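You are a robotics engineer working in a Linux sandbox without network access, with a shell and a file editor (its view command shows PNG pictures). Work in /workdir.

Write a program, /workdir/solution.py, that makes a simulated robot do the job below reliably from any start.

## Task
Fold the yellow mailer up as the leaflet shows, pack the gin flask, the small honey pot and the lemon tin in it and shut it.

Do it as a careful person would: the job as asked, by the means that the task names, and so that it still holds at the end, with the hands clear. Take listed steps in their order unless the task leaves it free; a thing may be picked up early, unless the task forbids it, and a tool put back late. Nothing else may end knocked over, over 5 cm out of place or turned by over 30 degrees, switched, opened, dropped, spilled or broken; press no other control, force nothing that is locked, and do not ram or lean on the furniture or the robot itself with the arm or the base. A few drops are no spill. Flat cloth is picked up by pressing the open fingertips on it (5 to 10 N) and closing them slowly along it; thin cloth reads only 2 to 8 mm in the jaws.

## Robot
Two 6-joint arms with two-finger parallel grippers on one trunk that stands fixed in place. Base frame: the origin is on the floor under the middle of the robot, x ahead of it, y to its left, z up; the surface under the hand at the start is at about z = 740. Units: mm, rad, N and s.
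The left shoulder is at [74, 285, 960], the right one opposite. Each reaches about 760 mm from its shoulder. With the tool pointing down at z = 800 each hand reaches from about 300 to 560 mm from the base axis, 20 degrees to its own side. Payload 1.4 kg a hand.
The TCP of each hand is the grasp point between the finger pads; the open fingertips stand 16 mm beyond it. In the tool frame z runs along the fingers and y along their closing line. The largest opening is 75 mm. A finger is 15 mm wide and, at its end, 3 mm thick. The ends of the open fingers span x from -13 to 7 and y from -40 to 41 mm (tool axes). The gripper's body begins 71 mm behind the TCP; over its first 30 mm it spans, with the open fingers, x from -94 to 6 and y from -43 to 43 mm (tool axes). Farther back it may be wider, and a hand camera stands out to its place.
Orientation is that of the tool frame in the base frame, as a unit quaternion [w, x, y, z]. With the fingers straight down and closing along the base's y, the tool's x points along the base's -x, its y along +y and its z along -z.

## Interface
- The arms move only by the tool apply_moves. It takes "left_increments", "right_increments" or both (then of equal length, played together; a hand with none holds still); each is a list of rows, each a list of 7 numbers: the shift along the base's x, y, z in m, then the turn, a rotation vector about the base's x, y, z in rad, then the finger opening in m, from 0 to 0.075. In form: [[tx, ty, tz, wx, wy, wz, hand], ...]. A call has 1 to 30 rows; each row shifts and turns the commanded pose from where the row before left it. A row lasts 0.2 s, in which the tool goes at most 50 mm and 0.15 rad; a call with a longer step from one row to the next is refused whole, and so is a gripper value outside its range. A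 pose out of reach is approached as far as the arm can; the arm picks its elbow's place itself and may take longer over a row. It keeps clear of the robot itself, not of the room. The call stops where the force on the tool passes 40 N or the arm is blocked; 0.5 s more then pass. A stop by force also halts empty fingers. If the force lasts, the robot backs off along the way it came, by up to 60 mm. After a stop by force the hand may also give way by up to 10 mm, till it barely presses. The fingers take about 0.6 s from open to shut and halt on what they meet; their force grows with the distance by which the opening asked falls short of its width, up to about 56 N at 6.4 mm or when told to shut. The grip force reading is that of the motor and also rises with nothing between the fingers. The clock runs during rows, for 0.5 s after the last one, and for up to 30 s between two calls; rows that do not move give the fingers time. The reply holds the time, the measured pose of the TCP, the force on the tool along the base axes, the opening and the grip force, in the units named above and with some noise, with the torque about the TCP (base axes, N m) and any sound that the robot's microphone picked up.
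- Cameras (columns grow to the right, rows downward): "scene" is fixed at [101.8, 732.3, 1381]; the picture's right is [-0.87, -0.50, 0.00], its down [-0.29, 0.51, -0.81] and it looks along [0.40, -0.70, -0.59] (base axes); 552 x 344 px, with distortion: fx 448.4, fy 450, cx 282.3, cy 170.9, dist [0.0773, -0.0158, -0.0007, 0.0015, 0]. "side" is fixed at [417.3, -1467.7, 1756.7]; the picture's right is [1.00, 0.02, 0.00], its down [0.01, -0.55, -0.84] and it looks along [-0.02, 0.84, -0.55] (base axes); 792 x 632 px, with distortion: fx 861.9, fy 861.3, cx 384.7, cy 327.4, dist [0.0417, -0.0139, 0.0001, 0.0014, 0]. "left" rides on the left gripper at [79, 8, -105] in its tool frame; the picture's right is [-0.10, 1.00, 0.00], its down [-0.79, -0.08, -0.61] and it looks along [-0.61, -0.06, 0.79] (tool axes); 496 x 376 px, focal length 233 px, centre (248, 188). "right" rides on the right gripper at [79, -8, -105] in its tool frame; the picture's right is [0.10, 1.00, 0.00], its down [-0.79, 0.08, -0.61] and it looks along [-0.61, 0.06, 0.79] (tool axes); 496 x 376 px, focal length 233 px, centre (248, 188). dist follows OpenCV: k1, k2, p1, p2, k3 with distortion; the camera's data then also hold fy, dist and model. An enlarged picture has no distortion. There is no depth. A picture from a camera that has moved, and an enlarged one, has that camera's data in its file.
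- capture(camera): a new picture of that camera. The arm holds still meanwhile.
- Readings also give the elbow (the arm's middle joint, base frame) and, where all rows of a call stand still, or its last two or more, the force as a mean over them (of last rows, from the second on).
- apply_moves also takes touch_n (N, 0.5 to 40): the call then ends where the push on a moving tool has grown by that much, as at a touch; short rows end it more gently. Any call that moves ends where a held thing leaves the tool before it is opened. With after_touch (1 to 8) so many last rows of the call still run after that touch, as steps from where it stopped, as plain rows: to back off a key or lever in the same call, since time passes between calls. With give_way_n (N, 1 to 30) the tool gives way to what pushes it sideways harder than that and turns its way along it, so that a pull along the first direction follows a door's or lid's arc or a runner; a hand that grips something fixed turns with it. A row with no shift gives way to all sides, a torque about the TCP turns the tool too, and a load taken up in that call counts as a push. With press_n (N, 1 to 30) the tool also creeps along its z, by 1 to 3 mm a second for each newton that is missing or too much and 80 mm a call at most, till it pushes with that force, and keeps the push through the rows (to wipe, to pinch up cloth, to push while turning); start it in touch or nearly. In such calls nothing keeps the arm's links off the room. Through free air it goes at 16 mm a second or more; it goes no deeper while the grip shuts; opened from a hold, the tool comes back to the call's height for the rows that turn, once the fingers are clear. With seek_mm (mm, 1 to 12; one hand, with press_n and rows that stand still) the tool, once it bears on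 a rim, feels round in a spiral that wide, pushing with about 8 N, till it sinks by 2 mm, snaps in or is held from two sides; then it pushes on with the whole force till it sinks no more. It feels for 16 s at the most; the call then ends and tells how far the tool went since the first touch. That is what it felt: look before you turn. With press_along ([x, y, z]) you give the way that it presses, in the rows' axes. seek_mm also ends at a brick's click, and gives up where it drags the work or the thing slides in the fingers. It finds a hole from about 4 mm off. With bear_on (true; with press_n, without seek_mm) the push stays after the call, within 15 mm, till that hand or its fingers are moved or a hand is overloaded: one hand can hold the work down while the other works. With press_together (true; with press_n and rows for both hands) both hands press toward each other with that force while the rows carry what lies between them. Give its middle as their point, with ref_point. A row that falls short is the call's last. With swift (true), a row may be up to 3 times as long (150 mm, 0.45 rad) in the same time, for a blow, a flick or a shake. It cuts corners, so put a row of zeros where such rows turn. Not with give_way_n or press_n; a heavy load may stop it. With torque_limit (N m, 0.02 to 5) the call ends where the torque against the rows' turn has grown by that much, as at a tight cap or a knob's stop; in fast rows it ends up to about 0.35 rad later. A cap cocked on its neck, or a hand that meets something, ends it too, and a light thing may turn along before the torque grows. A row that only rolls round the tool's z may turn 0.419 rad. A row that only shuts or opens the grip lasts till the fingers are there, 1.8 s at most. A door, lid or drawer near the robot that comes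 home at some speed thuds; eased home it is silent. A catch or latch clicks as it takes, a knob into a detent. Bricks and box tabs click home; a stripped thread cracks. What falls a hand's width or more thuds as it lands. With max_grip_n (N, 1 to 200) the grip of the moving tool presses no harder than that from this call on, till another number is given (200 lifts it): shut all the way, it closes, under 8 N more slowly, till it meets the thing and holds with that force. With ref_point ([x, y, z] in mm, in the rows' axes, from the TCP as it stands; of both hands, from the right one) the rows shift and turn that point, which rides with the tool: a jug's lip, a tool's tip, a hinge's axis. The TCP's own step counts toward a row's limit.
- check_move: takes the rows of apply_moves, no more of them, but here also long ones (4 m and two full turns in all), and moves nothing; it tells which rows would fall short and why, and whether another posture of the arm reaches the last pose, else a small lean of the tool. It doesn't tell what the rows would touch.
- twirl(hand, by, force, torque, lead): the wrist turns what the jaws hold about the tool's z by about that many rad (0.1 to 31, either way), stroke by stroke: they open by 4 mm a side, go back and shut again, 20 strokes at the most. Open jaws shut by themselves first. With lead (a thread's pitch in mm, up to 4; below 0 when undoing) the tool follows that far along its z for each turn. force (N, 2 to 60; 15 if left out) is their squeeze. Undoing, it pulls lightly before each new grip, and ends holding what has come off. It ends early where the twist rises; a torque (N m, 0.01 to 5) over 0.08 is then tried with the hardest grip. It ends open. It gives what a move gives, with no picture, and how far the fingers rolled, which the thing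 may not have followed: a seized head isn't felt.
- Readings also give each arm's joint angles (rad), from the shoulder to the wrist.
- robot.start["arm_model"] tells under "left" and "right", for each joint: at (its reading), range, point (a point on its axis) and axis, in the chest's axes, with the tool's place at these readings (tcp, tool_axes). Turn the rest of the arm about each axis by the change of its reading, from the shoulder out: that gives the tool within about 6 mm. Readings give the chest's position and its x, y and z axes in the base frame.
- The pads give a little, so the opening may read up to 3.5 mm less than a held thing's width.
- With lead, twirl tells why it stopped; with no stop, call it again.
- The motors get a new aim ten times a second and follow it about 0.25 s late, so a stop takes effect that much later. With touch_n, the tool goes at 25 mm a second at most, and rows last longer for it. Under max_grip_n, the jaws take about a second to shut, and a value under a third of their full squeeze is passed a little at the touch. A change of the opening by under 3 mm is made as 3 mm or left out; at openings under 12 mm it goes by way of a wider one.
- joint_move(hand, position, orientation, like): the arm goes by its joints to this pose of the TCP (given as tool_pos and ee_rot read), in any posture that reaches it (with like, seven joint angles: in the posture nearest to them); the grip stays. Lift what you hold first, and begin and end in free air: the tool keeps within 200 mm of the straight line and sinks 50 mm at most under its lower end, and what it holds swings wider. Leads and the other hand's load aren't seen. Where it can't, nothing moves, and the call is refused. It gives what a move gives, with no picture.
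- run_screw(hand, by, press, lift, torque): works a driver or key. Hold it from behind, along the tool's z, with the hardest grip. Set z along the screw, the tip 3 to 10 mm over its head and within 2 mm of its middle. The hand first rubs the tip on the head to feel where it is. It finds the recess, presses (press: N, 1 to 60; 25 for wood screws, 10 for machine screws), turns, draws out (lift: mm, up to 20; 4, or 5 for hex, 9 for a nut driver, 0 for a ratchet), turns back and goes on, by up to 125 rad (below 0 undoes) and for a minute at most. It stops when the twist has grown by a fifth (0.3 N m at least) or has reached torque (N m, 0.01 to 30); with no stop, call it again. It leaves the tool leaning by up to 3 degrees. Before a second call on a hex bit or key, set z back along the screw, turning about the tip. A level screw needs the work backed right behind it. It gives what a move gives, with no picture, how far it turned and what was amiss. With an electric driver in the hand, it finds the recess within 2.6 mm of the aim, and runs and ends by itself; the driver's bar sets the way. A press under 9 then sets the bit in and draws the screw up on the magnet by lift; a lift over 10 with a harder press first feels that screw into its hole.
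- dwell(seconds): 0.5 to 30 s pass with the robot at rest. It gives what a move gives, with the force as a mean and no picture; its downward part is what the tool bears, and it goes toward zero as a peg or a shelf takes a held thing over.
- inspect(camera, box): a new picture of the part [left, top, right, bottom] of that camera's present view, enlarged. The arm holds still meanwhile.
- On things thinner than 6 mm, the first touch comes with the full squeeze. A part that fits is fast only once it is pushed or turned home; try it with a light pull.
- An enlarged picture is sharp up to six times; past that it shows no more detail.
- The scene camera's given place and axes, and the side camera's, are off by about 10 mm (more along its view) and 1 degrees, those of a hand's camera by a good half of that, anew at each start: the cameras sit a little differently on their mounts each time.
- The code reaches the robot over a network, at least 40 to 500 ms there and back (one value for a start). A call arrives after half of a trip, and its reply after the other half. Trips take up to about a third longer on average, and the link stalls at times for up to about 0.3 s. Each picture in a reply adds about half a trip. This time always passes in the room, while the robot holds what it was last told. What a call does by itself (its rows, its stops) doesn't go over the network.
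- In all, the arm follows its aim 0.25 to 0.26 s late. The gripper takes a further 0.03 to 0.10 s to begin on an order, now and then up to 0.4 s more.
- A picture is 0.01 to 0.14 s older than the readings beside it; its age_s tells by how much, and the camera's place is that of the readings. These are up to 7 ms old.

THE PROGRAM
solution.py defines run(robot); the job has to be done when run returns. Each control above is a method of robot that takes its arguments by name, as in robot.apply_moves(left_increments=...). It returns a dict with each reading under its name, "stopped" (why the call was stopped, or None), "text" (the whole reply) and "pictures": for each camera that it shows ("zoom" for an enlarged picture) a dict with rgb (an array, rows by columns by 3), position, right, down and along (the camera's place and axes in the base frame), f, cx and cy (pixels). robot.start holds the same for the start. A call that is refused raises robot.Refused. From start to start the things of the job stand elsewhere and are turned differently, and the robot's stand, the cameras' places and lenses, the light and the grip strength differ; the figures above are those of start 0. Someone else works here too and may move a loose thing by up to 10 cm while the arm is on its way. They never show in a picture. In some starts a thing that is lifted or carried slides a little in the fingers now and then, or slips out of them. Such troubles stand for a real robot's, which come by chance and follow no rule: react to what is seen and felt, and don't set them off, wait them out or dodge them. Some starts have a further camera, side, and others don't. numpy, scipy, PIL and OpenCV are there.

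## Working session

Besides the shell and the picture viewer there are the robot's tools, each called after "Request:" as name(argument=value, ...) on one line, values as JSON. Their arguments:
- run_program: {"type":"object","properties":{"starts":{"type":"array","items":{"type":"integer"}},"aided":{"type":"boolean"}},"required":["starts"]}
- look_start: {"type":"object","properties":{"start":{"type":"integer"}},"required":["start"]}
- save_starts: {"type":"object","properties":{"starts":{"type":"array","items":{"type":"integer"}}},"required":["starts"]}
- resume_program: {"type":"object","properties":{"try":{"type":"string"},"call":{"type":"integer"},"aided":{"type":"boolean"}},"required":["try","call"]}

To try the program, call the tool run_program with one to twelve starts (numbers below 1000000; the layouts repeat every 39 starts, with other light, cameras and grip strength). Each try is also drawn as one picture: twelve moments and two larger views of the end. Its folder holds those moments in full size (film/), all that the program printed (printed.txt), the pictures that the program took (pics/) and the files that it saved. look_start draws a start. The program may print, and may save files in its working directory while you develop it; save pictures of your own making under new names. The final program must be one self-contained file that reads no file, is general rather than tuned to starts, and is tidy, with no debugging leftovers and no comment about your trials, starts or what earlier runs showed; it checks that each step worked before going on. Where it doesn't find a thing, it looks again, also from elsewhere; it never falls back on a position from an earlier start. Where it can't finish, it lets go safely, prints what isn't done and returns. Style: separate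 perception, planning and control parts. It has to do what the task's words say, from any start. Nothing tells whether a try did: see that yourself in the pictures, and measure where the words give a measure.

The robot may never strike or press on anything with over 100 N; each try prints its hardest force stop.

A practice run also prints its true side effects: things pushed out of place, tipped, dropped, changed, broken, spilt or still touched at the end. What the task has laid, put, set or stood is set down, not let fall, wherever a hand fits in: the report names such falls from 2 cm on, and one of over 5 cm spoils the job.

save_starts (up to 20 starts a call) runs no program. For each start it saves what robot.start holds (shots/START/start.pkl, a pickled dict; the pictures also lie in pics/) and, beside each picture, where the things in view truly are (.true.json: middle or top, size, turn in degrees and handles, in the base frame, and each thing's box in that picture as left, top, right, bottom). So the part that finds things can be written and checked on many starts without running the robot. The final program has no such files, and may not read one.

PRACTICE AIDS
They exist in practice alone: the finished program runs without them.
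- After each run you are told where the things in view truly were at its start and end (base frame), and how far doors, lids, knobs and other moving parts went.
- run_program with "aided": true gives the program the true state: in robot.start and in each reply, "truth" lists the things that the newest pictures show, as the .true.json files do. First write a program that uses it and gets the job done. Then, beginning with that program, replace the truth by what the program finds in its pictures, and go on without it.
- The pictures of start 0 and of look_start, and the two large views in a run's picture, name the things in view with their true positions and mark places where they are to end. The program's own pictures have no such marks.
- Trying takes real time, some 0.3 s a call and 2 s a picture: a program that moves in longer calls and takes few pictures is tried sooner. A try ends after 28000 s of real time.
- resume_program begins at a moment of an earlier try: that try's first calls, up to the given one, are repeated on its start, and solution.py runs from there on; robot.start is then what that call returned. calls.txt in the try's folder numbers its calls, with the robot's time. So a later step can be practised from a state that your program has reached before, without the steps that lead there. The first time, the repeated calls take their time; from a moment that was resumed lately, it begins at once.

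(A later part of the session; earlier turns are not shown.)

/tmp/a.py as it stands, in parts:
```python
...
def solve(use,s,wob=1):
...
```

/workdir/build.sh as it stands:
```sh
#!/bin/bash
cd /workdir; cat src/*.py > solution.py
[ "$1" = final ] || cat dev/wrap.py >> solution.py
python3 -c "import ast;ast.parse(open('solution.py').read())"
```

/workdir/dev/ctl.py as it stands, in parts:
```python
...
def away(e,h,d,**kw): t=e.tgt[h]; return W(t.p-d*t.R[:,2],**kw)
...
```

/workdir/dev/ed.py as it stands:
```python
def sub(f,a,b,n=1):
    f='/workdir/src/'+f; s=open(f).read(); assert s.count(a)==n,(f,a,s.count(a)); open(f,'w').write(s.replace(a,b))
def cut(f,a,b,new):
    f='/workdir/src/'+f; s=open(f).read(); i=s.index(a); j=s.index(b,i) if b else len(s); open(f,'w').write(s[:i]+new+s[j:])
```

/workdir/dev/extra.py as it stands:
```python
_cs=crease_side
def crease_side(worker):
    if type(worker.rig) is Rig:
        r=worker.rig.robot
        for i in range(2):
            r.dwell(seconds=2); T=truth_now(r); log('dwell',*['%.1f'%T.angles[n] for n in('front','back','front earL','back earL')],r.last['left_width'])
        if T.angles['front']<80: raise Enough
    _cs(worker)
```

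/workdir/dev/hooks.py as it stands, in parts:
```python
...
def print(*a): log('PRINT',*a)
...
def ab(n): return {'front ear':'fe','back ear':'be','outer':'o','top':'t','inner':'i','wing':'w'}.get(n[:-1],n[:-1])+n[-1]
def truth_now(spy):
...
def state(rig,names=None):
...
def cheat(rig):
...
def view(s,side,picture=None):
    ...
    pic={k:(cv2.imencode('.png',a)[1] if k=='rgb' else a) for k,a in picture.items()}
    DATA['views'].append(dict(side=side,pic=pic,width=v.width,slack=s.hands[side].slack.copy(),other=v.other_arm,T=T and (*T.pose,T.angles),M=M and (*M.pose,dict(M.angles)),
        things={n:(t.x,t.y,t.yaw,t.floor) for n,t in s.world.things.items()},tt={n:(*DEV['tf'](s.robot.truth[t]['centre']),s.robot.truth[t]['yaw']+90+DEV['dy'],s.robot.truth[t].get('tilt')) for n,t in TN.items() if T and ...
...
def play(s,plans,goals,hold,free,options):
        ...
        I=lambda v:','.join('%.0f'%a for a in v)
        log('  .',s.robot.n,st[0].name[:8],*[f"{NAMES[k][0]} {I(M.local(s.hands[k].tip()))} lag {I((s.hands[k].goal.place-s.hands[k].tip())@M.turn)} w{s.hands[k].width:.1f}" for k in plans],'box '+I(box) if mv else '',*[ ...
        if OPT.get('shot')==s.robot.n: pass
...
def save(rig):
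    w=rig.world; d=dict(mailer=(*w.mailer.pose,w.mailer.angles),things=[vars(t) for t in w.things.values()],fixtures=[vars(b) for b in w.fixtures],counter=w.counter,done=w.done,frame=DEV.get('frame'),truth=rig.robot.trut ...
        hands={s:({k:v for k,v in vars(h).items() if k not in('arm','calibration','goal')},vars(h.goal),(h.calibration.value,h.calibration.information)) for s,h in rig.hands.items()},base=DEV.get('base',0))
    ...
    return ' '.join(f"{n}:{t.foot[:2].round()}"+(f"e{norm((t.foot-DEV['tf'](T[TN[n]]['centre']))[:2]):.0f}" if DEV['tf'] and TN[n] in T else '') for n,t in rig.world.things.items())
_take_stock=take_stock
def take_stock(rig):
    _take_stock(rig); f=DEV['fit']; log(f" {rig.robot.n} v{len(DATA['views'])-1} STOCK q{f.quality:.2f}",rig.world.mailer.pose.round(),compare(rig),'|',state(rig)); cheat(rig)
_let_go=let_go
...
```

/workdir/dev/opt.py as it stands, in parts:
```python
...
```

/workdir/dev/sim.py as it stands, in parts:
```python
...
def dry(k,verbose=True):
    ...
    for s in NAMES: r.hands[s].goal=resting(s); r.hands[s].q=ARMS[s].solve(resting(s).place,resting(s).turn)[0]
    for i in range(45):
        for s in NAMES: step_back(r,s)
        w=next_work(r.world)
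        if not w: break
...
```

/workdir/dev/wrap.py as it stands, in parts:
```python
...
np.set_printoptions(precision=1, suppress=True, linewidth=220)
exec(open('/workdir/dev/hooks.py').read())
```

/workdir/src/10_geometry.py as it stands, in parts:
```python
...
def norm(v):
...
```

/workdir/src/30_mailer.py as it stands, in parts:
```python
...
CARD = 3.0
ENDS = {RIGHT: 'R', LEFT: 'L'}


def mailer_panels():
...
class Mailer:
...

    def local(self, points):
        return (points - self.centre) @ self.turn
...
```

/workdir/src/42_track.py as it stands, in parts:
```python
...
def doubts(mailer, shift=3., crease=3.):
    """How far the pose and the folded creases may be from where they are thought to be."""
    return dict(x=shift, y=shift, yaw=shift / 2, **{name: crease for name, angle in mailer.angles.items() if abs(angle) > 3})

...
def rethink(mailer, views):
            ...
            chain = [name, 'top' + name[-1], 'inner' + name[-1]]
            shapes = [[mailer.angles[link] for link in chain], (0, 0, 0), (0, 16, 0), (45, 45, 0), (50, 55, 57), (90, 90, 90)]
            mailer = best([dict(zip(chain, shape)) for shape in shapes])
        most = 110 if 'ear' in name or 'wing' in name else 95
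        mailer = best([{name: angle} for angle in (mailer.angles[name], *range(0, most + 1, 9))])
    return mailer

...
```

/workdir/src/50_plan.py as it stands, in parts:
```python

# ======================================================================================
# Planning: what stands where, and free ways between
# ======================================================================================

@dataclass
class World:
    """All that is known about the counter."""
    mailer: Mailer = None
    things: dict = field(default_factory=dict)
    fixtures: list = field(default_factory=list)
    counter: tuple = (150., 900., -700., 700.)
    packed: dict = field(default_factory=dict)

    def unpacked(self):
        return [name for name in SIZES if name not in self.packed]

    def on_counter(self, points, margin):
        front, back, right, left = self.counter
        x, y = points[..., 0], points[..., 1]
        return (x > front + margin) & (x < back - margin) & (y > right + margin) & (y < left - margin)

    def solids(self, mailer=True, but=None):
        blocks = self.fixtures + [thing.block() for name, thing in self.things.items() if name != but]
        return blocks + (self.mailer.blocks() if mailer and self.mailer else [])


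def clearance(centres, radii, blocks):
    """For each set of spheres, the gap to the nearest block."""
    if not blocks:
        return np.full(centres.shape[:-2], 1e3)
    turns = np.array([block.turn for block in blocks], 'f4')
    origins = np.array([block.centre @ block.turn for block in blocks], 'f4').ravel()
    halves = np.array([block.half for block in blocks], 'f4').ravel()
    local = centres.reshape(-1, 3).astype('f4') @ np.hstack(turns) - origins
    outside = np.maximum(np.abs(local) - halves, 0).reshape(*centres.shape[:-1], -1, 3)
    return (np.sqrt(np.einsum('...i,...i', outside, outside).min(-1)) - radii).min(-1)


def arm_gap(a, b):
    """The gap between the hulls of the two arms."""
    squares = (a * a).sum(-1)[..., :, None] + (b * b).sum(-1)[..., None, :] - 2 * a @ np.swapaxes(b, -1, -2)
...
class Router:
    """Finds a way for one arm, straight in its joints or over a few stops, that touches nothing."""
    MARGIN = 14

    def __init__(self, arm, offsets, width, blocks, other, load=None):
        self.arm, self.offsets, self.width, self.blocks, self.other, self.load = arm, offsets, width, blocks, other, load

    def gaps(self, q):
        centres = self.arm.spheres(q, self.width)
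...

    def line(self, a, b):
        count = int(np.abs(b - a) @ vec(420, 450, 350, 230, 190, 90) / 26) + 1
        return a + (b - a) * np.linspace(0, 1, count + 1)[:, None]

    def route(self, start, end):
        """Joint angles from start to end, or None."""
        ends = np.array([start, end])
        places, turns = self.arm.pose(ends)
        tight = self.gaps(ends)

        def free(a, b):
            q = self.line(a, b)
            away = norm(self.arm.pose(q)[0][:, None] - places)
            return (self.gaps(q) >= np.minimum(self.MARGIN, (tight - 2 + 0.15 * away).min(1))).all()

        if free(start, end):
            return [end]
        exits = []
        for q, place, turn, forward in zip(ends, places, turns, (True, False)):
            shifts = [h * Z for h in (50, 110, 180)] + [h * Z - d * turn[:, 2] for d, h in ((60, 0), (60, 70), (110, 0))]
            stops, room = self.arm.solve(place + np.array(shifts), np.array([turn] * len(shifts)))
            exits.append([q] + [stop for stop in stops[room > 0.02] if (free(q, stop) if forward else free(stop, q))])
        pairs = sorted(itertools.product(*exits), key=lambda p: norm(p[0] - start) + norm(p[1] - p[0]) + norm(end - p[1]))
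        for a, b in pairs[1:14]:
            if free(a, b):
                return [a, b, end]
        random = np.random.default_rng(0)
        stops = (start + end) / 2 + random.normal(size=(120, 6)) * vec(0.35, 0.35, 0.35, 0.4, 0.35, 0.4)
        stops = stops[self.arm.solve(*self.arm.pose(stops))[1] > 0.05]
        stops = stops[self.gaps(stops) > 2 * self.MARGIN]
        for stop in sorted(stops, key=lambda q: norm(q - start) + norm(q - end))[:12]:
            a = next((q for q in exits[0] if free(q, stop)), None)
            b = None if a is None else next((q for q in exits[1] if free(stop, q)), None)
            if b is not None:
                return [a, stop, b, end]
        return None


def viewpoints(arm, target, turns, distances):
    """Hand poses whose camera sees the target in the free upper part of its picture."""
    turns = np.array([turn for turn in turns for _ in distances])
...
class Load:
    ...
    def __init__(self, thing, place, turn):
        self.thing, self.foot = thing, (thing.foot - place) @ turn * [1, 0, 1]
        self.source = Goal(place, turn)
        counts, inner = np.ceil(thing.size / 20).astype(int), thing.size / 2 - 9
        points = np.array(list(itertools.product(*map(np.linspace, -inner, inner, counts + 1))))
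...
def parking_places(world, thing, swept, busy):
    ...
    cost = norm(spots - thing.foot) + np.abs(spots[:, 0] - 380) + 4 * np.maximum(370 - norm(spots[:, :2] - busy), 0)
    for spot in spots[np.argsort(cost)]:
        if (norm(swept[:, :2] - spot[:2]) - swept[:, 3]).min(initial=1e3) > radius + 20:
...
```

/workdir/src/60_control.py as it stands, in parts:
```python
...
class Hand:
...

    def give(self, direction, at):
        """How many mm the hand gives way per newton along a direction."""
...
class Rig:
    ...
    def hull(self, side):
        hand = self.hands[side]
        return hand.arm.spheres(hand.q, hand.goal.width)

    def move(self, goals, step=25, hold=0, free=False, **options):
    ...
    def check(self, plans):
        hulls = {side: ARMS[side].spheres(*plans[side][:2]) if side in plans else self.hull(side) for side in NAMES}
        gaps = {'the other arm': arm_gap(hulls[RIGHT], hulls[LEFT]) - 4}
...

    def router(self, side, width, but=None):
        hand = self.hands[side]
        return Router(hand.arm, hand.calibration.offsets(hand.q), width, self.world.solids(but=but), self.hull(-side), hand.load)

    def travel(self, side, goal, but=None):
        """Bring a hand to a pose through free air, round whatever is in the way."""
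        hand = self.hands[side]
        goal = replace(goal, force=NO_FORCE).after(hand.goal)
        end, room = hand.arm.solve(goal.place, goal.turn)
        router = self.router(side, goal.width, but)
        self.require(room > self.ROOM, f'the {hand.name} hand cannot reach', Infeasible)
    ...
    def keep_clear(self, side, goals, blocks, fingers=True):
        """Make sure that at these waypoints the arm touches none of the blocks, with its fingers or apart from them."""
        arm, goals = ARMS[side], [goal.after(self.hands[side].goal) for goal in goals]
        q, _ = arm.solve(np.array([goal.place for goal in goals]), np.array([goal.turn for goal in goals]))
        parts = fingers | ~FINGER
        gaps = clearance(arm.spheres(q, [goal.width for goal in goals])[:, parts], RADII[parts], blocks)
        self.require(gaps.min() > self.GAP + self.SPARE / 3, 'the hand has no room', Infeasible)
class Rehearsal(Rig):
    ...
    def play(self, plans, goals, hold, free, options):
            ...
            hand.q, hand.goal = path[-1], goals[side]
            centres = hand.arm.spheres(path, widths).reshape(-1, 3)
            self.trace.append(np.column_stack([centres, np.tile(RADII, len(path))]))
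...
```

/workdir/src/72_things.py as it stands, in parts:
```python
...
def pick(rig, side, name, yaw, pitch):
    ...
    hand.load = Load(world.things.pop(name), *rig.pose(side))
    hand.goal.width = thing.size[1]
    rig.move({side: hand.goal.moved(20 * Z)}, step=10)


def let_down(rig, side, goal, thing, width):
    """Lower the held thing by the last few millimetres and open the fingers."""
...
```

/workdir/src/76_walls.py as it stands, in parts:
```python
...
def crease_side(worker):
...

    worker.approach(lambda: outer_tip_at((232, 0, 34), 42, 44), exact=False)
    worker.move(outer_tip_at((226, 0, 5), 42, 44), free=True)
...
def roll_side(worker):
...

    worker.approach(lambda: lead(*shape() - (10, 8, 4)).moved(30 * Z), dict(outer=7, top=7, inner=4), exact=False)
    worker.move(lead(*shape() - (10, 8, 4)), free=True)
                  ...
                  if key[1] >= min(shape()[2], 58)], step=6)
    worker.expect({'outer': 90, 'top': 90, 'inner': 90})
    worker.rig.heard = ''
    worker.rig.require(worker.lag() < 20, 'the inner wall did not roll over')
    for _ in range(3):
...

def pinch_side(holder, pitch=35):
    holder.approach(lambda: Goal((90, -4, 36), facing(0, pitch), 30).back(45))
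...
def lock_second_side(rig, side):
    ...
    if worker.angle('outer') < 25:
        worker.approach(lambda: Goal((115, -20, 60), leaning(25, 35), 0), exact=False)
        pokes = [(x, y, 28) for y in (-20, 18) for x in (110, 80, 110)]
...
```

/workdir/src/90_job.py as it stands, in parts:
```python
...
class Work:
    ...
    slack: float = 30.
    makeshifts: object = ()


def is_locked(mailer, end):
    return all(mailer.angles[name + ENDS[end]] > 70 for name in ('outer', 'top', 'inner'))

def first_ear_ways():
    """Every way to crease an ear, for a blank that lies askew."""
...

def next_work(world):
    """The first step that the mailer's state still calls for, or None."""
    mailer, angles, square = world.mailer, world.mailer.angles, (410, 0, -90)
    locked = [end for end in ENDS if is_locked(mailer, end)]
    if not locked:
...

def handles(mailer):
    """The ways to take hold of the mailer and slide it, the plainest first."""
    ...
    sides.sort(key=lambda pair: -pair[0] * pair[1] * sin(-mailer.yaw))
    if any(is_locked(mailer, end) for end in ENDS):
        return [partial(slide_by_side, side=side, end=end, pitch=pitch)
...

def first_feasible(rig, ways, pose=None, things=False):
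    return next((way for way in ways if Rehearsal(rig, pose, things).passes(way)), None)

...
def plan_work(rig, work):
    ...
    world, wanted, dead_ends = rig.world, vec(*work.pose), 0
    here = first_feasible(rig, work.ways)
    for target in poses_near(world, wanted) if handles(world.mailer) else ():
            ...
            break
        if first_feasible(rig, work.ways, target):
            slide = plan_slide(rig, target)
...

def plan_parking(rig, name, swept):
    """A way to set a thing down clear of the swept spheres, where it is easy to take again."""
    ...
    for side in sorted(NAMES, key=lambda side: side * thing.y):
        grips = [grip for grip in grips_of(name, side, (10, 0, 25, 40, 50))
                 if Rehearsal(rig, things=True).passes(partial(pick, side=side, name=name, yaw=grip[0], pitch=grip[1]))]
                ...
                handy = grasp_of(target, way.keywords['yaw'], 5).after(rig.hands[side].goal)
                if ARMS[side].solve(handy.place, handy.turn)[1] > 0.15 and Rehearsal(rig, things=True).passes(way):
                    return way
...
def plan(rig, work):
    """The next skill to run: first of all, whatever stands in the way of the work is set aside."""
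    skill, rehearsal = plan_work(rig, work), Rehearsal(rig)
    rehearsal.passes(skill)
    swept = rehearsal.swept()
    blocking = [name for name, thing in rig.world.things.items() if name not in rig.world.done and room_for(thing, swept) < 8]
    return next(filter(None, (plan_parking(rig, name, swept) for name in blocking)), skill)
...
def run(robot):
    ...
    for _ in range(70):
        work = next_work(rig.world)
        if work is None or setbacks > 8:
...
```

```bash
cd /workdir; cat > /tmp/e.py <<'E'
exec(open('/workdir/dev/ed.py').read())
sub('60_control.py','''    def give(self''','''    def opening(self, width):
        """How far the fingers stand apart when told this width."""
        return np.maximum(width, self.load.thing.size[1] if self.load else 0)

    def spheres(self, q, width):
        return self.arm.spheres(q, self.opening(width))

    def give(self''')
sub('60_control.py','return hand.arm.spheres(hand.q, hand.goal.width)','return hand.spheres(hand.q, hand.goal.width)')
sub('60_control.py','ARMS[side].spheres(*plans[side][:2])','self.hands[side].spheres(*plans[side][:2])')
sub('60_control.py','''        return Router(hand.arm, hand.calibration.offsets(hand.q), width, self.world.solids(but=but), self.hull(-side), hand.load)''',
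'''        return Router(hand.arm, hand.calibration.offsets(hand.q), hand.opening(width), self.world.solids(), self.hull(-side), hand.load)''')
sub('60_control.py','def router(self, side, width, but=None)','def router(self, side, width)')
sub('60_control.py','''    def travel(self, side, goal, but=None):
        """Bring''','''    def travel(self, side, goal):
        """Bring''')
sub('60_control.py','self.router(side, goal.width, but)','self.router(side, goal.width)')
sub('60_control.py','''    def travel(self, side, goal, but=None):
        count = len(self.trace)
        super().travel(side, goal, but)''','''    def travel(self, side, goal):
        count = len(self.trace)
        super().travel(side, goal)''')
sub('60_control.py','''        arm, goals = ARMS[side], [goal.after(self.hands[side].goal) for goal in goals]
        q, _ = arm.solve(''','''        hand = self.hands[side]
        goals = [goal.after(hand.goal) for goal in goals]
        q, _ = hand.arm.solve(''')
sub('60_control.py','clearance(arm.spheres(q, [goal','clearance(hand.spheres(q, [goal')
sub('60_control.py','centres = hand.arm.spheres(path, widths)','centres = hand.spheres(path, widths)')
sub('50_plan.py','''    def solids(self, mailer=True, but=None):''','''    def solids(self, mailer=True, but=None):''')
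sub('72_things.py',"    hand.goal.width = thing.size[1]\n","")
s=open('/workdir/src/72_things.py').read(); s=s[:s.index('def let_down')]+'''def set_down(rig, side, foot, turn):
    """Carry the held thing low over the counter and set it down with its foot at this place."""
    hand = rig.hands[side]
    load, goal = hand.load, Goal(foot, turn, 0, at=hand.load.foot)
    rig.travel(side, goal.moved(20 * Z))
    rig.settle(side, 3)
    rig.move({side: goal.moved(-Z)}, step=5, hold=1)
    hand.load = None
    rig.move({side: Goal(width=min(OPEN, load.thing.size[1] + 20))}, hold=3)
    rig.move({side: hand.goal.back(55)})


def park(rig, side, name, grip, target, yaw):
    """Move a thing to another place on the counter."""
    pick(rig, side, name, *grip)
    set_down(rig, side, target.foot, grasp_of(target, yaw, grip[1]).turn)
    rig.world.things[name] = target


def put_back(rig, side):
    """Return the held thing to where it was taken from."""
    load = rig.hands[side].load
    set_down(rig, side, load.thing.foot, load.turn)
    rig.world.things[load.thing.name] = load.thing
'''
open('/workdir/src/72_things.py','w').write(s)
sub('50_plan.py','''        self.thing, self.foot = thing, (thing.foot - place) @ turn * [1, 0, 1]
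        self.source = Goal(place, turn)
''','''        self.thing, self.turn, self.foot = thing, turn, (thing.foot - place) @ turn * [1, 0, 1]
''')
# walls
cut('76_walls.py','''    worker.rig.require(worker.lag() < 20''','def pinch_side','''    worker.rig.require(norm(worker.lag()) < 20, 'the inner wall did not roll over')
    worker.rig.require(any(squeeze_side(worker) for _ in range(3)), 'the tabs did not click')
    worker.move(Goal((90, -10, 45), facing(0, 30), 26), Goal((90, -10, 78)))


def squeeze_side(worker):
    """Squeeze the two walls together and bear down on them; tells whether the tabs clicked."""
    def clicked():
        return worker.rig.confirm('click' in worker.rig.heard)

    worker.move(outer_tip_at((97, 0, 18), -5, 26, force=NO_FORCE), hold=2, max_grip_n=200)
    worker.move(outer_tip_at((97, 0, 18), -5, 14), hold=1)
    worker.move(Goal(width=0), hold=3)
    worker.move(Goal(width=0), hold=3, max_grip_n=10)
    for weight in (8, 13, 17, 21):
        if not clicked():
            worker.move(Goal(force=-weight * Z), hold=1)
    worker.move(Goal(force=NO_FORCE), max_grip_n=200)
    worker.move(Goal(width=26), hold=3)
    return clicked()


''')
sub('76_walls.py',"outer_tip_at((232, 0, 34), 42, 44), exact=False)","outer_tip_at((232, 0, 34), 42, 44), shift=1.5, exact=False)")
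sub('76_walls.py',"dict(outer=7, top=7, inner=4), exact=False)","dict(outer=7, top=9, inner=7), 1, exact=False)")
sub('76_walls.py',"leaning(25, 35), 0), exact=False)","leaning(25, 35), 0), shift=1.5, exact=False)")
sub('76_walls.py',"worker.expect({'outer': 90, 'top': 90, 'inner': 90})","worker.expect(LOCKED)")
sub('30_mailer.py','''ENDS = {RIGHT: 'R', LEFT: 'L'}
''','''ENDS = {RIGHT: 'R', LEFT: 'L'}
LOCKED = {'outer': 90, 'top': 81, 'inner': 99, 'front ear': 90, 'back ear': 90}
''')
sub('30_mailer.py','''    def local(self, points):''','''    def locked(self):
        """The ends whose side wall is rolled right over."""
        return [end for end, mark in ENDS.items()
                if self.angles['outer' + mark] > 75 and self.angles['top' + mark] + self.angles['inner' + mark] > 160]

    def held(self):
        """The creases that the locked sides hold, and at which angles."""
        held = {name + ENDS[end]: angle for end in self.locked() for name, angle in LOCKED.items()}
        return {**held, 'front': 89.5, 'back': 89.5} if len(self.locked()) == 2 else held

    def local(self, points):''')
sub('42_track.py','''    return dict(x=shift, y=shift, yaw=shift / 2, **{name: crease for name, angle in mailer.angles.items() if abs(angle) > 3})''',
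'''    raised, held = mailer.angles['back'] > 20, mailer.held()
    creases = {name: crease if abs(angle) > 3 else crease / 3 for name, angle in mailer.angles.items()
               if name not in held and (abs(angle) > 3 or raised and 'lid' in lineage(name))}
    return dict(x=shift, y=shift, yaw=shift / 2, **creases)''')
sub('42_track.py',"(50, 55, 57), (90, 90, 90)]","(50, 55, 57), (90, 81, 99)]")
sub('42_track.py','''        most = 110 if 'ear' in name or 'wing' in name else 95
        mailer = best([{name: angle} for angle in (mailer.angles[name], *range(0, most + 1, 9))])
    return mailer''','''        if name not in mailer.held():
            most = 110 if 'ear' in name or 'wing' in name or name == 'tuck' else 95
            mailer = best([{name: angle} for angle in (mailer.angles[name], *range(0, most + 1, 9))])
    return mailer.bent(mailer.held())''')
open('/workdir/src/78_pack.py','w').write('''

# ======================================================================================
# Skills: packing
# ======================================================================================

def stow(stance, turn, x, way):
    """Lower the held thing into the mailer at this x, along the given y and z of its foot, and let go of it."""
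    hand, name = stance.hand, stance.hand.load.thing.name
    goals = [Goal((x, y, z), turn, 0, at=hand.load.foot) for y, z in way]
    stance.approach(lambda: goals[0])
    stance.keep_clear(goals, ('lid', 'tuck', 'wing'), fingers=False)
    stance.keep_clear(goals, ('inner', 'top'))
    for goal in goals[1:]:
        stance.move(goal, step=8)
        if stance.lag()[2] < -7:
            stance.move(goals[0], step=10)
            raise Setback(f'the {name} does not get down to the floor of the mailer')
    width, hand.load = hand.load.thing.size[1] + 10, None
    stance.rig.world.packed[name] = vec(x * stance.end, way[-1][0])
    stance.move(Goal(width=width), hold=3)
    stance.move(stance.now.moved((0, -3, 72)), step=15)


def pack_flask(rig, side, grip):
    """Lay the flask along the middle of the floor, with room beside its cap."""
    pick(rig, side, 'flask', *grip)
    stow(Stance(rig, side), facing(90, grip[1], -4), 20 if grip[0] == 0 else -20, [(-7, 72), (-3, 30), (-2, 12), (-2, 1)])


def make_room(rig, side, pitch):
    """Put the fingers between the flask and the front wall and spread them, which slides the flask to the back."""
    stance, x = Stance(rig, side), rig.world.packed['flask'][0]
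    entry = Goal((1.35 * x * side, -27, 75), facing(90, pitch, 10), 0)
    stance.approach(lambda: entry)
    stance.keep_clear([entry, entry.moved((0, 5, -63), width=30)], ('lid', 'tuck', 'wing', 'inner', 'top'))
    stance.move(entry.moved((0, -9, -43)), entry.moved((0, -9, -63)), step=8)
    blocked = stance.lag()[2] < -7
    if not blocked:
        stance.move(*[entry.moved((0, -9 + 13.5 * share, -63), width=30 * share) for share in np.linspace(0.2, 1, 5)], hold=2)
        rig.world.packed['flask'] = vec(x, 25)
    stance.move(entry.moved((0, -3, -60), width=0), entry, step=12)
    rig.require(not blocked, 'there is no gap before the flask')


def pack_round(rig, side, name, grip):
    """Stand the pot before the flask's body, or lay the tin before its neck."""
    body = np.sign(rig.world.packed['flask'][0]) * side
    pick(rig, side, name, *grip)
    if name == 'pot':
        stow(Stance(rig, side), facing(0, grip[1]), 35 * body, [(-24, 72), (-28, 36), (-28, 14), (-24, 4), (-24, 0.5)])
    else:
        stow(Stance(rig, side), facing(0, grip[1]), -35 * body, [(-21, 72), (-20, 36), (-20, 14), (-19, 0.5)])
''')
open('/workdir/src/80_lid.py','w').write('''

# ======================================================================================
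# Skills: creasing the wings and the tuck flap, and shutting the lid
# ======================================================================================

def pinch_wing(stance):
    def aim():
        return on_wing(stance.angle('wing'), stance.angle('lid'), np.clip(stance.angle('wing'), 12, 88), width=40)

    stance.approach(lambda: aim().back(50), {'wing': 5})
    stance.move(aim(), step=12)
    stance.pinch(0.8, 5.5, 'a wing')
    stance.expect({'wing': np.clip(stance.angle('wing'), 12, 88)})


def twist_wings(rig):
    """With a wing in each hand, crease one that is still flat and bend back one that is folded too far."""
    moves, rests = {}, {}
    for stance in Stance(rig, RIGHT), Stance(rig, LEFT):
        start = stance.angle('wing')
        pinch_wing(stance)
        held = stance.angle('wing')
        peak, end, rests[stance] = (88, 55, 43) if start < 30 else (72, 80, 88) if start > 100 else (held, held, start)
        moves[stance] = [on_wing(fold, stance.angle('lid')) for fold, in between([[held], [peak], [end]], (6, 3))]
    together(rig, moves, step=8)
    for stance, fold in rests.items():
        stance.release(26, 45)
        stance.expect({'wing': fold})


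def fold_wing(rig, side):
    """Squeeze a creased wing against the lid, so far that it springs back to stand square."""
    worker, holder = Stance(rig, side), Stance(rig, -side)
    pinch_wing(holder)

    def aim():
        return round_wing(worker.angle('wing') - 13, worker.angle('lid'), 12)

    worker.approach(lambda: aim().moved(38 * X), {'wing': 5}, 2, exact=False)
    worker.move(aim(), free=True)
    rig.settle(side)
    start, lid = worker.angle('wing'), worker.angle('lid')
    peak = 152 if start < 58 else 164
    worker.move(*[round_wing(fold, lid, np.interp(fold, (125, peak), (14, CARD / 2)),
                             force=-np.interp(fold, (45, 90, 135, 165), (0, 2.5, 2.5, 1)) * X)
                  for fold in np.linspace(start, peak, 9)], step=8, hold=3)
    worker.move(*[round_wing(fold, lid, 6, force=NO_FORCE) for fold in (140, 125, 108, 90)],
                round_wing(75, lid, 8).moved(40 * X), step=10)
    worker.expect({'wing': 88})
    holder.release(20, 45)


def crease_tuck(rig, side):
    """Twist the tuck flap over while the other hand tilts the lid back by a wing."""
    worker, holder = Stance(rig, side), Stance(rig, -side)
    pinch_wing(holder)

    def aim():
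        return on_tuck(worker.angle('tuck'), worker.angle('lid'), max(22, worker.angle('tuck')), width=50)

    worker.approach(lambda: aim().moved((0, -8, 35)), shift=2)
    worker.move(aim(), step=12)
    worker.pinch(0.8, 5.5, 'the tuck flap')
    keys = (45, -3), (70, -8), (96, -14), (78, -7), (60, 0)
    together(rig, {worker: [on_tuck(*key) for key in keys], holder: [on_wing(holder.angle('wing'), lid) for _, lid in keys]}, step=8)
    worker.release(50, 45)
    worker.expect({'tuck': 48, 'lid': 0})
    holder.release(14, 45)


def back_up(holder):
    """Plant the shut fingers on the counter behind the back wall, so that the mailer cannot slide away."""
    def spot(*place):
        return Goal(place, leaning(2, 48), 0, at=6 * X)

    holder.approach(lambda: spot(45, 74, 45), exact=False)
    holder.move(spot(20, 66, 12), free=True)
    holder.rig.settle(holder.side)
    holder.move(spot(20, 58, 8), spot(20, 58, -3), Goal(force=-8 * Z), step=5)
    return Goal(force=NO_FORCE), spot(20, 66, 12), spot(45, 74, 45)


def lower_lid(rig, side):
    """With one finger on the lid and one on the tuck flap, fold both down until the flap is behind the front wall."""
    worker, holder = Stance(rig, side), Stance(rig, -side)
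    retreat = back_up(holder)

    def aim():
        return astride_lid(worker.angle('lid'), worker.angle('tuck'), gap=12, span=59)

    worker.approach(lambda: aim().moved((0, -20, 40)), {'tuck': 5, 'lid': 4}, 2, exact=False)
    worker.move(aim(), free=True)
    rig.settle(side)
    lid, tuck = worker.angle('lid'), worker.angle('tuck')
    keys = [(lid, tuck + 2, 59, 0, 0), (8, 58, 59, 0, 2.5), (20, 68, 59, 0, 3.5), (30, 80, 59, 0, 3.5),
            (37, 92, 56, 1.5, 3), (42, 103, 52, 2.5, 3), (46, 113, 50, 3, 2.5), (54, 114, None, 3, 2.5)]
    worker.move(*[astride_lid(max(rise, lid), fold, span=span, force=(0, inward, -weight))
                  for rise, fold, span, inward, weight in keys if fold > tuck or span is None], step=5, hold=1)
    worker.move(astride_lid(62, 113, 33), astride_lid(69, 108, 27), astride_lid(73, 102, 8, 18, force=-4 * Z),
                astride_lid(82, 96, 8, 18, force=-5 * Z), step=5, hold=1)
    worker.move(Goal(force=NO_FORCE), worker.now.moved(45 * Z))
    worker.expect({'lid': 76, 'tuck': 100})
    holder.move(*retreat)


def press_lid(rig, side):
    stance = Stance(rig, side)
    stance.approach(lambda: on_lid(stance.angle('lid'), 45), {'lid': 5}, exact=False)
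    stance.move(on_lid(stance.angle('lid') - 3, 8), free=True)
    stance.move(*[on_lid(lid, CARD / 2, force=-weight * Z) for lid, weight in ((80, 2), (86, 4), (90, 6), (92, 12))], step=5, hold=3)
    stance.move(on_lid(90, CARD / 2, force=NO_FORCE), on_lid(90, 50), step=10)
    stance.expect({'lid': 90, 'tuck': 90})
''')
cut('90_job.py','def is_locked','def first_ear_ways','')
sub('90_job.py','''    makeshifts: object = ()
''','''    makeshifts: object = ()
    things: tuple = ()
''')
cut('90_job.py','def next_work','def handles','''def folding_work(mailer):
    """The next step toward an open tray with both sides locked, or None."""
    angles, locked, square = mailer.angles, mailer.locked(), (410, 0, -90)
    if locked:
        return Work('lock the second side', [partial(lock_second_side, side=-locked[0])], square) if len(locked) == 1 else None
    ears = [partial(crease_ear, side=end, end=end, flip=1, wall=wall, pitch=pitch)
            for pitch in (0, 15) for end in ENDS for wall in (-1, 1)
            if angles[f'{WALLS[wall]} ear{ENDS[end]}'] < 72 and abs(angles[WALLS[wall]]) < 12]
    flaps = [partial(crease_flap, side=end, pitch=pitch) for pitch in (0, 15) for end in ENDS
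             if sum(angles[name + ENDS[end]] for name in ('outer', 'top', 'inner')) < 10]
    if len(ears) == 8:
        return Work('crease the first ear', ears, square, makeshifts=first_ear_ways())
    if ears or flaps:
        return Work('crease the ears and flaps', ears + flaps, square, 60)
    if angles['front'] < 33:
        return Work('crease the front wall', [partial(crease_front_wall, side=side, strokes=strokes)
                                              for strokes in FRONT_STROKES for side in (LEFT, RIGHT)], square)
    return Work('lock the first side', [partial(lock_first_side, side=side, strokes=strokes, slant=slant)
                                        for slant in (25, 42) for strokes in BACK_STROKES for side in NAMES], square)


def packing_work(rig):
    """The next step toward having all things in the tray, or None."""
    world = rig.world
    if 'flask' in world.packed and world.packed['flask'][1] < 15:
        return Work('make room before the flask', [partial(make_room, side=side, pitch=pitch)
                                                   for pitch in (10, 20, 0) for side in NAMES], (395, 0, -45), 300)
    for name in world.unpacked():
        rig.require(name in world.things, f'the {name} was not found')
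        side, flask = RIGHT if world.things[name].y < 0 else LEFT, name == 'flask'
        grips = handy_grips(rig, side, name, (10, 0, 20) if flask else (16,))
        if not grips:
            return Work(f'fetch the {name}', [plan_parking(rig, name, Rehearsal(rig).swept())], world.mailer.pose, things=SIZES)
        ways = [partial(pack_flask, side=side, grip=grip) if flask else partial(pack_round, side=side, name=name, grip=grip)
                for grip in grips]
        return Work(f'pack the {name}', ways, (395, 0, -90 - side * (45 if flask else 30)), 150, things=[name])
    return None


def shutting_work(mailer):
    """The next step toward a shut lid, or None."""
    angles, square = mailer.angles, (391, 0, -90)
    wings = {end: angles['wing' + mark] for end, mark in ENDS.items()}
    if angles['lid'] > 62 and angles['tuck'] > 78:
        return Work('press the lid home', [partial(press_lid, side=side) for side in NAMES], square, 300) if angles['lid'] < 87 else None
    if angles['lid'] < 25:
        if min(wings.values()) < 30 or max(wings.values()) > 102:
            return Work('crease the wings', [partial(twist_wings)], square)
        if min(wings.values()) < 72:
            return Work('fold a wing in', [partial(fold_wing, side=end) for end in ENDS if wings[end] < 72], square)
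        if angles['tuck'] < 33:
            return Work('crease the tuck flap', [partial(crease_tuck, side=side) for side in NAMES], square)
    return Work('lower the lid', [partial(lower_lid, side=side) for side in NAMES], square)


def next_work(rig):
    return folding_work(rig.world.mailer) or packing_work(rig) or shutting_work(rig.world.mailer)


''')
sub('90_job.py','''    if any(is_locked(mailer, end) for end in ENDS):''','''    if mailer.locked():''')
sub('90_job.py','if is_locked(mailer, end)]','if end in mailer.locked()]')
sub('90_job.py','def first_feasible(rig, ways, pose=None, things=False):\n    return next((way for way in ways if Rehearsal','def first_feasible(rig, ways, pose=None, things=()):\n    return next((way for way in ways if way and Rehearsal')
sub('90_job.py','first_feasible(rig, work.ways)','first_feasible(rig, work.ways, things=work.things)')
sub('90_job.py','first_feasible(rig, work.ways, target)','first_feasible(rig, work.ways, target, work.things)')
sub('90_job.py','''def plan_parking(''','''def handy_grips(rig, side, name, pitches):
    """The grips with which a hand can take a thing where it is."""
    return [grip for grip in grips_of(name, side, pitches)
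            if Rehearsal(rig, things=SIZES).passes(partial(pick, side=side, name=name, yaw=grip[0], pitch=grip[1]))]


def plan_parking(''')
cut('90_job.py','        grips = [grip for grip in grips_of(name, side, (10, 0, 25','        for spot in','        grips = handy_grips(rig, side, name, (10, 0, 25, 40, 50))\n')
sub('90_job.py','Rehearsal(rig, things=True).passes(way)','Rehearsal(rig, things=SIZES).passes(way)')
sub('90_job.py','''    skill, rehearsal = plan_work(rig, work), Rehearsal(rig)
''','''    skill = plan_work(rig, work)
    subjects = work.things if skill in work.ways else ()
    rehearsal = Rehearsal(rig, things=subjects)
''')
sub('90_job.py','if name not in rig.world.done and room_for','if name not in subjects and room_for')
sub('90_job.py','work = next_work(rig.world)','work = next_work(rig)')
E
python3 /tmp/e.py; grep -n "\.done\|is_locked\|other_arm" src/*.py dev/hooks.py dev/sim.py | cut -c1-120
sed -i 's/other=v.other_arm/other=v.obstacles/; s/done=w.done/done=w.packed/' dev/hooks.py; sed -i 's/w=next_work(r.world)/w=next_work(r)/; s/range(45)/range(60)/' dev/sim.py; time python3 dev/sim.py v 12 26
```

```text
dev/hooks.py:50:    DATA['views'].append(dict(side=side,pic=pic,width=v.width,slack=s.hands[side].slack.copy(),other=v.o
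dev/hooks.py:86:    w=rig.world; d=dict(mailer=(*w.mailer.pose,w.mailer.angles),things=[vars(t) for t in w.things.values
12 rows 3043 cpu 3 n 14 slides 2 parks 1 [395.   0. -45.] FAIL pack the flask the left hand finds no free way[('pack_flask', 2192), ('stow', 2175), ('approach', 1722), ('travel', 1718), ('travel', 7), ('travel', 1477)]
   crease_ear s=1 e=1 f=1 w=1 p=0 0.1s
   park s=1 n=tin g=(np.float64(15.0), 10) t=[ 380. -400.] y=15.0 0.5s
   slide_by_ear s=1 e=1 f=1 w=1 p=10 p=[410.   0. -90.] 0.1s
   crease_ear s=1 e=1 f=1 w=-1 p=0 0.1s
   crease_ear s=-1 e=-1 f=1 w=-1 p=0 0.1s
   crease_ear s=-1 e=-1 f=1 w=1 p=0 0.1s
   crease_flap s=1 p=0 0.1s
   crease_flap s=-1 p=0 0.0s
   crease_front_wall s=-1 s=[(-20, 46), (-14, 94)] 0.1s
   lock_first_side s=1 s=[(45, 43), (52, 90)] s=25 0.2s
   lock_second_side s=-1 0.2s
   slide_by_side s=1 e=1 p=35 p=[395.   0. -45.] 0.1s
   pack_flask s=-1 g=(0, 10) 0.1s
   FAIL pack the flask the left hand finds no free way[('pack_flask', 2192), ('stow', 2175), ('approach', 1722), ('travel', 1718), ('travel', 7), ('travel', 1477)]Traceback (most recent call last):
  File "/workdir/dev/sim.py", line 28, in <module>
    for k in map(int,sys.argv[2:]): dry(k,sys.argv[1]=='v')
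                                    ~~~^^^^^^^^^^^^^^^^^^^^
  File "/workdir/dev/sim.py", line 15, in dry
    r=Rig(Fake(k)); r.world=layout(k); r=Dry(r); out=[]; t0=time.time()
                            ~~~~~~^^^
  File "/workdir/dev/sim.py", line 11, in layout
    W=pickle.load(open('/workdir/dev/worlds.pkl','rb'))[k]; T=truths(k); m=T['yellow mailer']
      ~~~~~~~~~~~~~~~~~~~~~~~~~~~~~~~~~~~~~~~~~~~~~~~~~^^^
KeyError: 26

real	0m3.658s
user	0m5.166s
sys	0m0.090s
```

```bash
cd /workdir; cat > /tmp/e.py <<'E'
exec(open('/workdir/dev/ed.py').read())
cut('50_plan.py','    def line(self, a, b):','def viewpoints','''    def line(self, a, b):
        count = int(np.abs(b - a) @ self.LEVERS / 26) + 1
        return a + (b - a) * np.linspace(0, 1, count + 1)[:, None]

    def reach(self, a, b):
        """How far the arm gets on the line from a to b; the margin is waived near the ends of the route."""
        q = self.line(a, b)
        away = norm(self.arm.pose(q)[0][:, None] - self.ends)
        free = self.gaps(q) >= np.minimum(self.MARGIN, (self.tight - 2 + 0.1 * away).min(1))
        return b if free.all() else q[max(free.argmin() - 1, 0)]

    def route(self, start, end):
        """The stops, as joint angles, on a way from start to end; or None."""
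        ends = np.array([start, end])
        (self.ends, turns), self.tight = self.arm.pose(ends), self.gaps(ends)
        if self.reach(start, end) is end:
            return [end]
        trees = [[start]], [[end]]
        for tree, place, turn in zip(trees, self.ends, turns):
            shifts = [h * Z - d * turn[:, 2] for d, h in ((0, 50), (0, 130), (60, 0), (60, 70), (120, 0))]
            stops, room = self.arm.solve(place + np.array(shifts), np.array([turn] * len(shifts)))
            tree += [tree[0] + [self.reach(tree[0][0], stop)] for stop in stops[room > 0.02]]
        pairs = sorted(itertools.product(*trees), key=lambda pair: self.length(pair[0] + pair[1][::-1]))
        stops = next((a + b[::-1] for a, b in pairs[:20] if self.reach(a[-1], b[-1]) is b[-1]), None) or self.search(trees)
        return stops and self.shorten(stops)[1:]

    def length(self, stops):
        return norm(np.diff(stops, axis=0) * self.LEVERS).sum()

    def search(self, trees):
        """Grow branches from both ends until they meet."""
        def nearest(tree, q):
            return tree[int(norm((vec(*(branch[-1] for branch in tree)) - q) * self.LEVERS).argmin())]

        random = np.random.default_rng(0)
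        for k in range(900):
            tree, other = trees[k % 2], trees[1 - k % 2]
            aim = np.clip(tree[random.integers(len(tree))][-1] + 0.3 * random.normal(size=6), self.LOW, self.HIGH)
            branch = nearest(tree, aim)
            tree.append(branch + [self.reach(branch[-1], aim)])
            meeting = nearest(other, tree[-1][-1])
            if self.reach(tree[-1][-1], meeting[-1]) is meeting[-1]:
                return (tree[-1] + meeting[::-1])[::1 - 2 * (k % 2)]
        return None

    def shorten(self, stops):
        """Pull each stop toward its neighbours as far as the way stays free, or leave it out."""
        for _ in range(3):
            kept = stops[:1]
            for stop, after in zip(stops[1:-1], stops[2:]):
                if self.reach(kept[-1], after) is not after:
                    pulled = (stop + share * ((kept[-1] + after) / 2 - stop) for share in (0.5, 0.2))
                    kept.append(next((q for q in pulled if self.reach(kept[-1], q) is q and self.reach(q, after) is after), stop))
            stops = kept + stops[-1:]
        return stops


''')
sub('50_plan.py','''    MARGIN = 14
''','''    MARGIN = 14
    LEVERS = vec(420, 450, 350, 230, 190, 90)
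    LOW, HIGH = Arm.LOW + vec(0.05, 0.05, 0.45, 0.05, 0.25, 0.05), Arm.HIGH - vec(0.05, 0.05, 0.05, 0.05, 0.25, 0.05)
''')
sub('50_plan.py','''        self.arm, self.offsets, self.width, self.blocks, self.other, self.load = arm, offsets, width, blocks, other, load
''','''        self.arm, self.offsets, self.width, self.blocks, self.other, self.load = arm, offsets, width, blocks, other, load
        self.ends = self.tight = None
''')
E
python3 /tmp/e.py; python3 -c "
import pickle; W=pickle.load(open('/workdir/dev/worlds.pkl','rb')); print(list(W))"; time python3 dev/sim.py v 12 | tail -n +12
```

```text
[3, 7, 12, 20, 23, 33, 35, 38]
   lock_second_side s=-1 0.2s
   slide_by_side s=1 e=1 p=35 p=[395.   0. -45.] 0.1s
   pack_flask s=-1 g=(0, 10) 0.1s
   make_room s=-1 p=10 0.0s
   slide_by_side s=1 e=1 p=35 p=[ 395.    0. -120.] 0.2s
   pack_round s=1 n=pot g=(np.float64(15.0), 16) 0.1s
   pack_round s=1 n=tin g=(np.float64(15.0), 16) 0.1s
   slide_by_side s=1 e=1 p=35 p=[391.   0. -90.] 0.1s
   twist_wings  0.1s
   fold_wing s=1 0.1s
   fold_wing s=-1 0.1s
   crease_tuck s=1 0.1s
   lower_lid s=1 0.1s
   press_lid s=1 0.0s
real	0m6.279s
user	0m9.175s
sys	0m0.087s
```

```bash
cd /workdir
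python3 - <<'E'
s=open('/workdir/dev/hooks.py').read()
s=s.replace("""f'{ab(n)}={a:.0f}' for n,a in ch.items()])""","""f'{ab(n)}={a:.0f}' for n,a in ch.items()])""")
s=s.replace("""'|',state(rig)); cheat(rig)""","""'|',state(rig,None if len(rig.world.mailer.locked())<2 else ('lid','tuck','wR','wL')),inbox(rig)); cheat(rig)""")
s=s.replace("_take_stock=take_stock","""def inbox(rig):
    T=truth_now(rig.robot); U=rig.robot.truth
    return ' '.join(f"{n}{T.local(DEV['tf'](U[TN[n]]['centre'])).round()}"+(f"y{wrap(U[TN[n]]['yaw']+90+DEV['dy']-T.yaw):.0f}" if n=='flask' else '')+('' if TN[n] in rig.robot.fresh else '?') for n in rig.world.packed) if T else ''
_take_stock=take_stock""")
open('/workdir/dev/hooks.py','w').write(s)
E
echo "dict(cheat=1,setbacks=1,freeze=1,looks=1,trace=('stow','make_room','twist_wings','fold_wing','crease_tuck','lower_lid','press_lid','back_up'),until='x')" > dev/opt.py; ./build.sh
```

```text
(no output)
```

Request:
run_program(starts=[12,29], aided=true)

```text
start 12: the program ran to its end; ended at 677 s after 295 calls; force stops 0; side effects: kit box left back ear is still touched; kit box right inner is still touched; kit box left front ear is still touched; picture: runs/106_start12/film.png
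truly, at the start (base frame, mm): yellow mailer middle [394.0, 69.0, 741.0], turned -101.0 degrees; gin flask middle [431.0, 491.0, 751.0], turned -18.0 degrees; yellow mailer inside top [398.0, 69.0, 743.0], turned -101.0 degrees; small honey pot middle [466.0, -341.0, 756.0], turned 50.0 degrees; lemon tin middle [426.0, -219.0, 749.0], turned -16.0 degrees; yellow mailer right inner wall middle [360.0, -114.0, 741.0], turned to 0.0 degrees (shut 90.0, open 0.0); yellow mailer right wall top middle [366.0, -83.0, 741.0], turned to 0.0 degrees (shut 90.0, open 0.0); yellow mailer right outer wall middle [372.0, -51.0, 741.0], turned to -0.0 degrees (shut 90.0, open 0.0); yellow mailer right back ear middle [453.0, -57.0, 741.0], turned to 0.0 degrees (shut 90.0, open 0.0); yellow mailer right front ear middle [293.0, -27.0, 741.0], turned to -0.0 degrees (shut 90.0, open 0.0); yellow mailer left front ear middle [335.0, 196.0, 741.0], turned to -0.0 degrees (shut 90.0, open 0.0); yellow mailer front wall middle [313.0, 85.0, 741.0], turned to -0.0 degrees (shut 90.0, open 0.0); yellow mailer left outer wall middle [417.0, 190.0, 741.0], turned to -0.0 degrees (shut 90.0, open 0.0); yellow mailer left wall top middle [423.0, 222.0, 741.0], turned to 0.0 degrees (shut 90.0, open 0.0); yellow mailer right lid wing middle [537.0, -63.0, 741.0], turned to 0.0 degrees (shut 90.0, open 0.0); yellow mailer left inner wall middle [429.0, 253.0, 741.0], turned to 0.0 degrees (shut 90.0, open 0.0)
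truly, at the end (base frame, mm): yellow mailer middle [407.0, -3.0, 742.0], turned -90.0 degrees; gin flask middle [431.0, 491.0, 751.0], turned -18.0 degrees; yellow mailer inside top [411.0, -3.0, 743.0], turned -90.0 degrees; small honey pot middle [466.0, -341.0, 756.0], turned 50.0 degrees; lemon tin middle [365.0, -384.0, 749.0], turned -16.0 degrees; yellow mailer right outer wall middle [407.0, -97.0, 771.0], turned to 89.7 degrees (shut 90.0, open 0.0); yellow mailer left back ear middle [440.0, 90.0, 770.0], turned to 81.2 degrees (shut 90.0, open 0.0); yellow mailer right inner wall middle [407.0, -86.0, 775.0], turned to 111.8 degrees (shut 90.0, open 0.0); yellow mailer right wall top middle [407.0, -94.0, 802.0], turned to 56.9 degrees (shut 90.0, open 0.0); yellow mailer right front ear middle [377.0, -93.0, 769.0], turned to 89.9 degrees (shut 90.0, open 0.0); yellow mailer right back ear middle [438.0, -94.0, 770.0], turned to 89.9 degrees (shut 90.0, open 0.0); yellow mailer left outer wall middle [408.0, 119.0, 742.0], turned to 0.9 degrees (shut 90.0, open 0.0); yellow mailer left front ear middle [378.0, 87.0, 768.0], turned to 88.7 degrees (shut 90.0, open 0.0); yellow mailer left wall top middle [408.0, 151.0, 743.0], turned to 13.4 degrees (shut 90.0, open 0.0); yellow mailer left lid wing middle [467.0, 99.0, 853.0], turned to 0.2 degrees (shut 90.0, open 0.0); yellow mailer left inner wall middle [409.0, 182.0, 753.0], turned to 3.5 degrees (shut 90.0, open 0.0)
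truly, parts that move: yellow mailer right inner wall turns from 90 (shut) to 0 (open) degrees: 0 at the start, 0 to 122.1 on the way, 111.8 at the end; yellow mailer right wall top turns from 90 (shut) to 0 (open) degrees: 0 at the start, 0 to 68.4 on the way, 56.9 at the end; yellow mailer right outer wall turns from 90 (shut) to 0 (open) degrees: -0 at the start, -0.1 to 90.5 on the way, 89.7 at the end; yellow mailer right back ear turns from 90 (shut) to 0 (open) degrees: 0 at the start, 0 to 172 on the way, 89.9 at the end; yellow mailer right front ear turns from 90 (shut) to 0 (open) degrees: -0 at the start, -0 to 172 on the way, 89.9 at the end; yellow mailer left front ear turns from 90 (shut) to 0 (open) degrees: -0 at the start, -0 to 172 on the way, 88.7 at the end; yellow mailer front wall turns from 90 (shut) to 0 (open) degrees: -0 at the start, -0 to 92.5 on the way, 92.1 at the end; yellow mailer left outer wall turns from 90 (shut) to 0 (open) degrees: -0 at the start, -0.1 to 4.7 on the way, 0.9 at the end

start 29: the program ran to its end; ended at 994 s after 446 calls; force stops 0; side effects: kit honey is still touched; picture: runs/106_start29/film.png
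truly, at the start (base frame, mm): yellow mailer middle [401.0, -20.0, 741.0], turned -76.0 degrees; gin flask middle [346.0, 313.0, 751.0], turned -55.0 degrees; yellow mailer inside top [405.0, -19.0, 743.0], turned -76.0 degrees; small honey pot middle [472.0, -344.0, 756.0], turned 55.0 degrees; lemon tin middle [394.0, -281.0, 749.0], turned 110.0 degrees; yellow mailer left front ear middle [295.0, 71.0, 741.0], turned to -0.0 degrees (shut 90.0, open 0.0); yellow mailer left outer wall middle [372.0, 99.0, 741.0], turned to -0.0 degrees (shut 90.0, open 0.0); yellow mailer left wall top middle [364.0, 130.0, 741.0], turned to 0.0 degrees (shut 90.0, open 0.0); yellow mailer left inner wall middle [357.0, 161.0, 741.0], turned to 0.0 degrees (shut 90.0, open 0.0); yellow mailer right front ear middle [349.0, -150.0, 741.0], turned to -0.0 degrees (shut 90.0, open 0.0); yellow mailer front wall middle [321.0, -40.0, 741.0], turned to 0.0 degrees (shut 90.0, open 0.0); yellow mailer left back ear middle [453.0, 110.0, 741.0], turned to 0.0 degrees (shut 90.0, open 0.0); yellow mailer right inner wall middle [445.0, -201.0, 741.0], turned to 0.0 degrees (shut 90.0, open 0.0); yellow mailer right wall top middle [438.0, -170.0, 741.0], turned to 0.0 degrees (shut 90.0, open 0.0); yellow mailer right outer wall middle [430.0, -139.0, 741.0], turned to -0.0 degrees (shut 90.0, open 0.0); yellow mailer back wall middle [482.0, 0.0, 741.0], turned to -0.0 degrees (shut 90.0, open 0.0)
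truly, at the end (base frame, mm): yellow mailer middle [403.0, 0.0, 741.0], turned -120.0 degrees; gin flask middle [432.0, 8.0, 754.0], turned 149.0 degrees; yellow mailer inside top [406.0, -2.0, 743.0], turned -120.0 degrees; small honey pot middle [399.0, 41.0, 877.0], turned 14.0 degrees; lemon tin middle [384.0, -405.0, 749.0], turned 111.0 degrees; yellow mailer lid middle [452.0, -28.0, 852.0], turned to -1.2 degrees (shut 90.0, open 0.0); yellow mailer tuck flap middle [454.0, -29.0, 930.0], turned to -0.0 degrees (shut 90.0, open 0.0); yellow mailer left wall top middle [448.0, 78.0, 800.0], turned to 79.5 degrees (shut 90.0, open 0.0); yellow mailer left lid wing middle [503.0, 62.0, 853.0], turned to 0.6 degrees (shut 90.0, open 0.0); yellow mailer front wall middle [356.0, 27.0, 770.0], turned to 89.3 degrees (shut 90.0, open 0.0); yellow mailer left inner wall middle [446.0, 75.0, 772.0], turned to 99.7 degrees (shut 90.0, open 0.0); yellow mailer left front ear middle [421.0, 94.0, 769.0], turned to 89.5 degrees (shut 90.0, open 0.0); yellow mailer left outer wall middle [449.0, 81.0, 771.0], turned to 89.6 degrees (shut 90.0, open 0.0); yellow mailer left back ear middle [474.0, 63.0, 769.0], turned to 89.5 degrees (shut 90.0, open 0.0); yellow mailer back wall middle [450.0, -27.0, 771.0], turned to 89.4 degrees (shut 90.0, open 0.0); yellow mailer right wall top middle [358.0, -78.0, 800.0], turned to 78.9 degrees (shut 90.0, open 0.0)
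truly, parts that move: yellow mailer left front ear turns from 90 (shut) to 0 (open) degrees: -0 at the start, -0 to 172 on the way, 89.5 at the end; yellow mailer left outer wall turns from 90 (shut) to 0 (open) degrees: -0 at the start, -0.1 to 90.5 on the way, 89.6 at the end; yellow mailer left wall top turns from 90 (shut) to 0 (open) degrees: 0 at the start, 0 to 99 on the way, 79.5 at the end; yellow mailer left inner wall turns from 90 (shut) to 0 (open) degrees: 0 at the start, 0 to 112.6 on the way, 99.7 at the end; yellow mailer right front ear turns from 90 (shut) to 0 (open) degrees: -0 at the start, -0 to 172 on the way, 89.5 at the end; yellow mailer front wall turns from 90 (shut) to 0 (open) degrees: 0 at the start, -0.3 to 92.5 on the way, 89.3 at the end; yellow mailer left back ear turns from 90 (shut) to 0 (open) degrees: 0 at the start, 0 to 172 on the way, 89.5 at the end; yellow mailer right inner wall turns from 90 (shut) to 0 (open) degrees: 0 at the start, 0 to 112.5 on the way, 100.2 at the end
```

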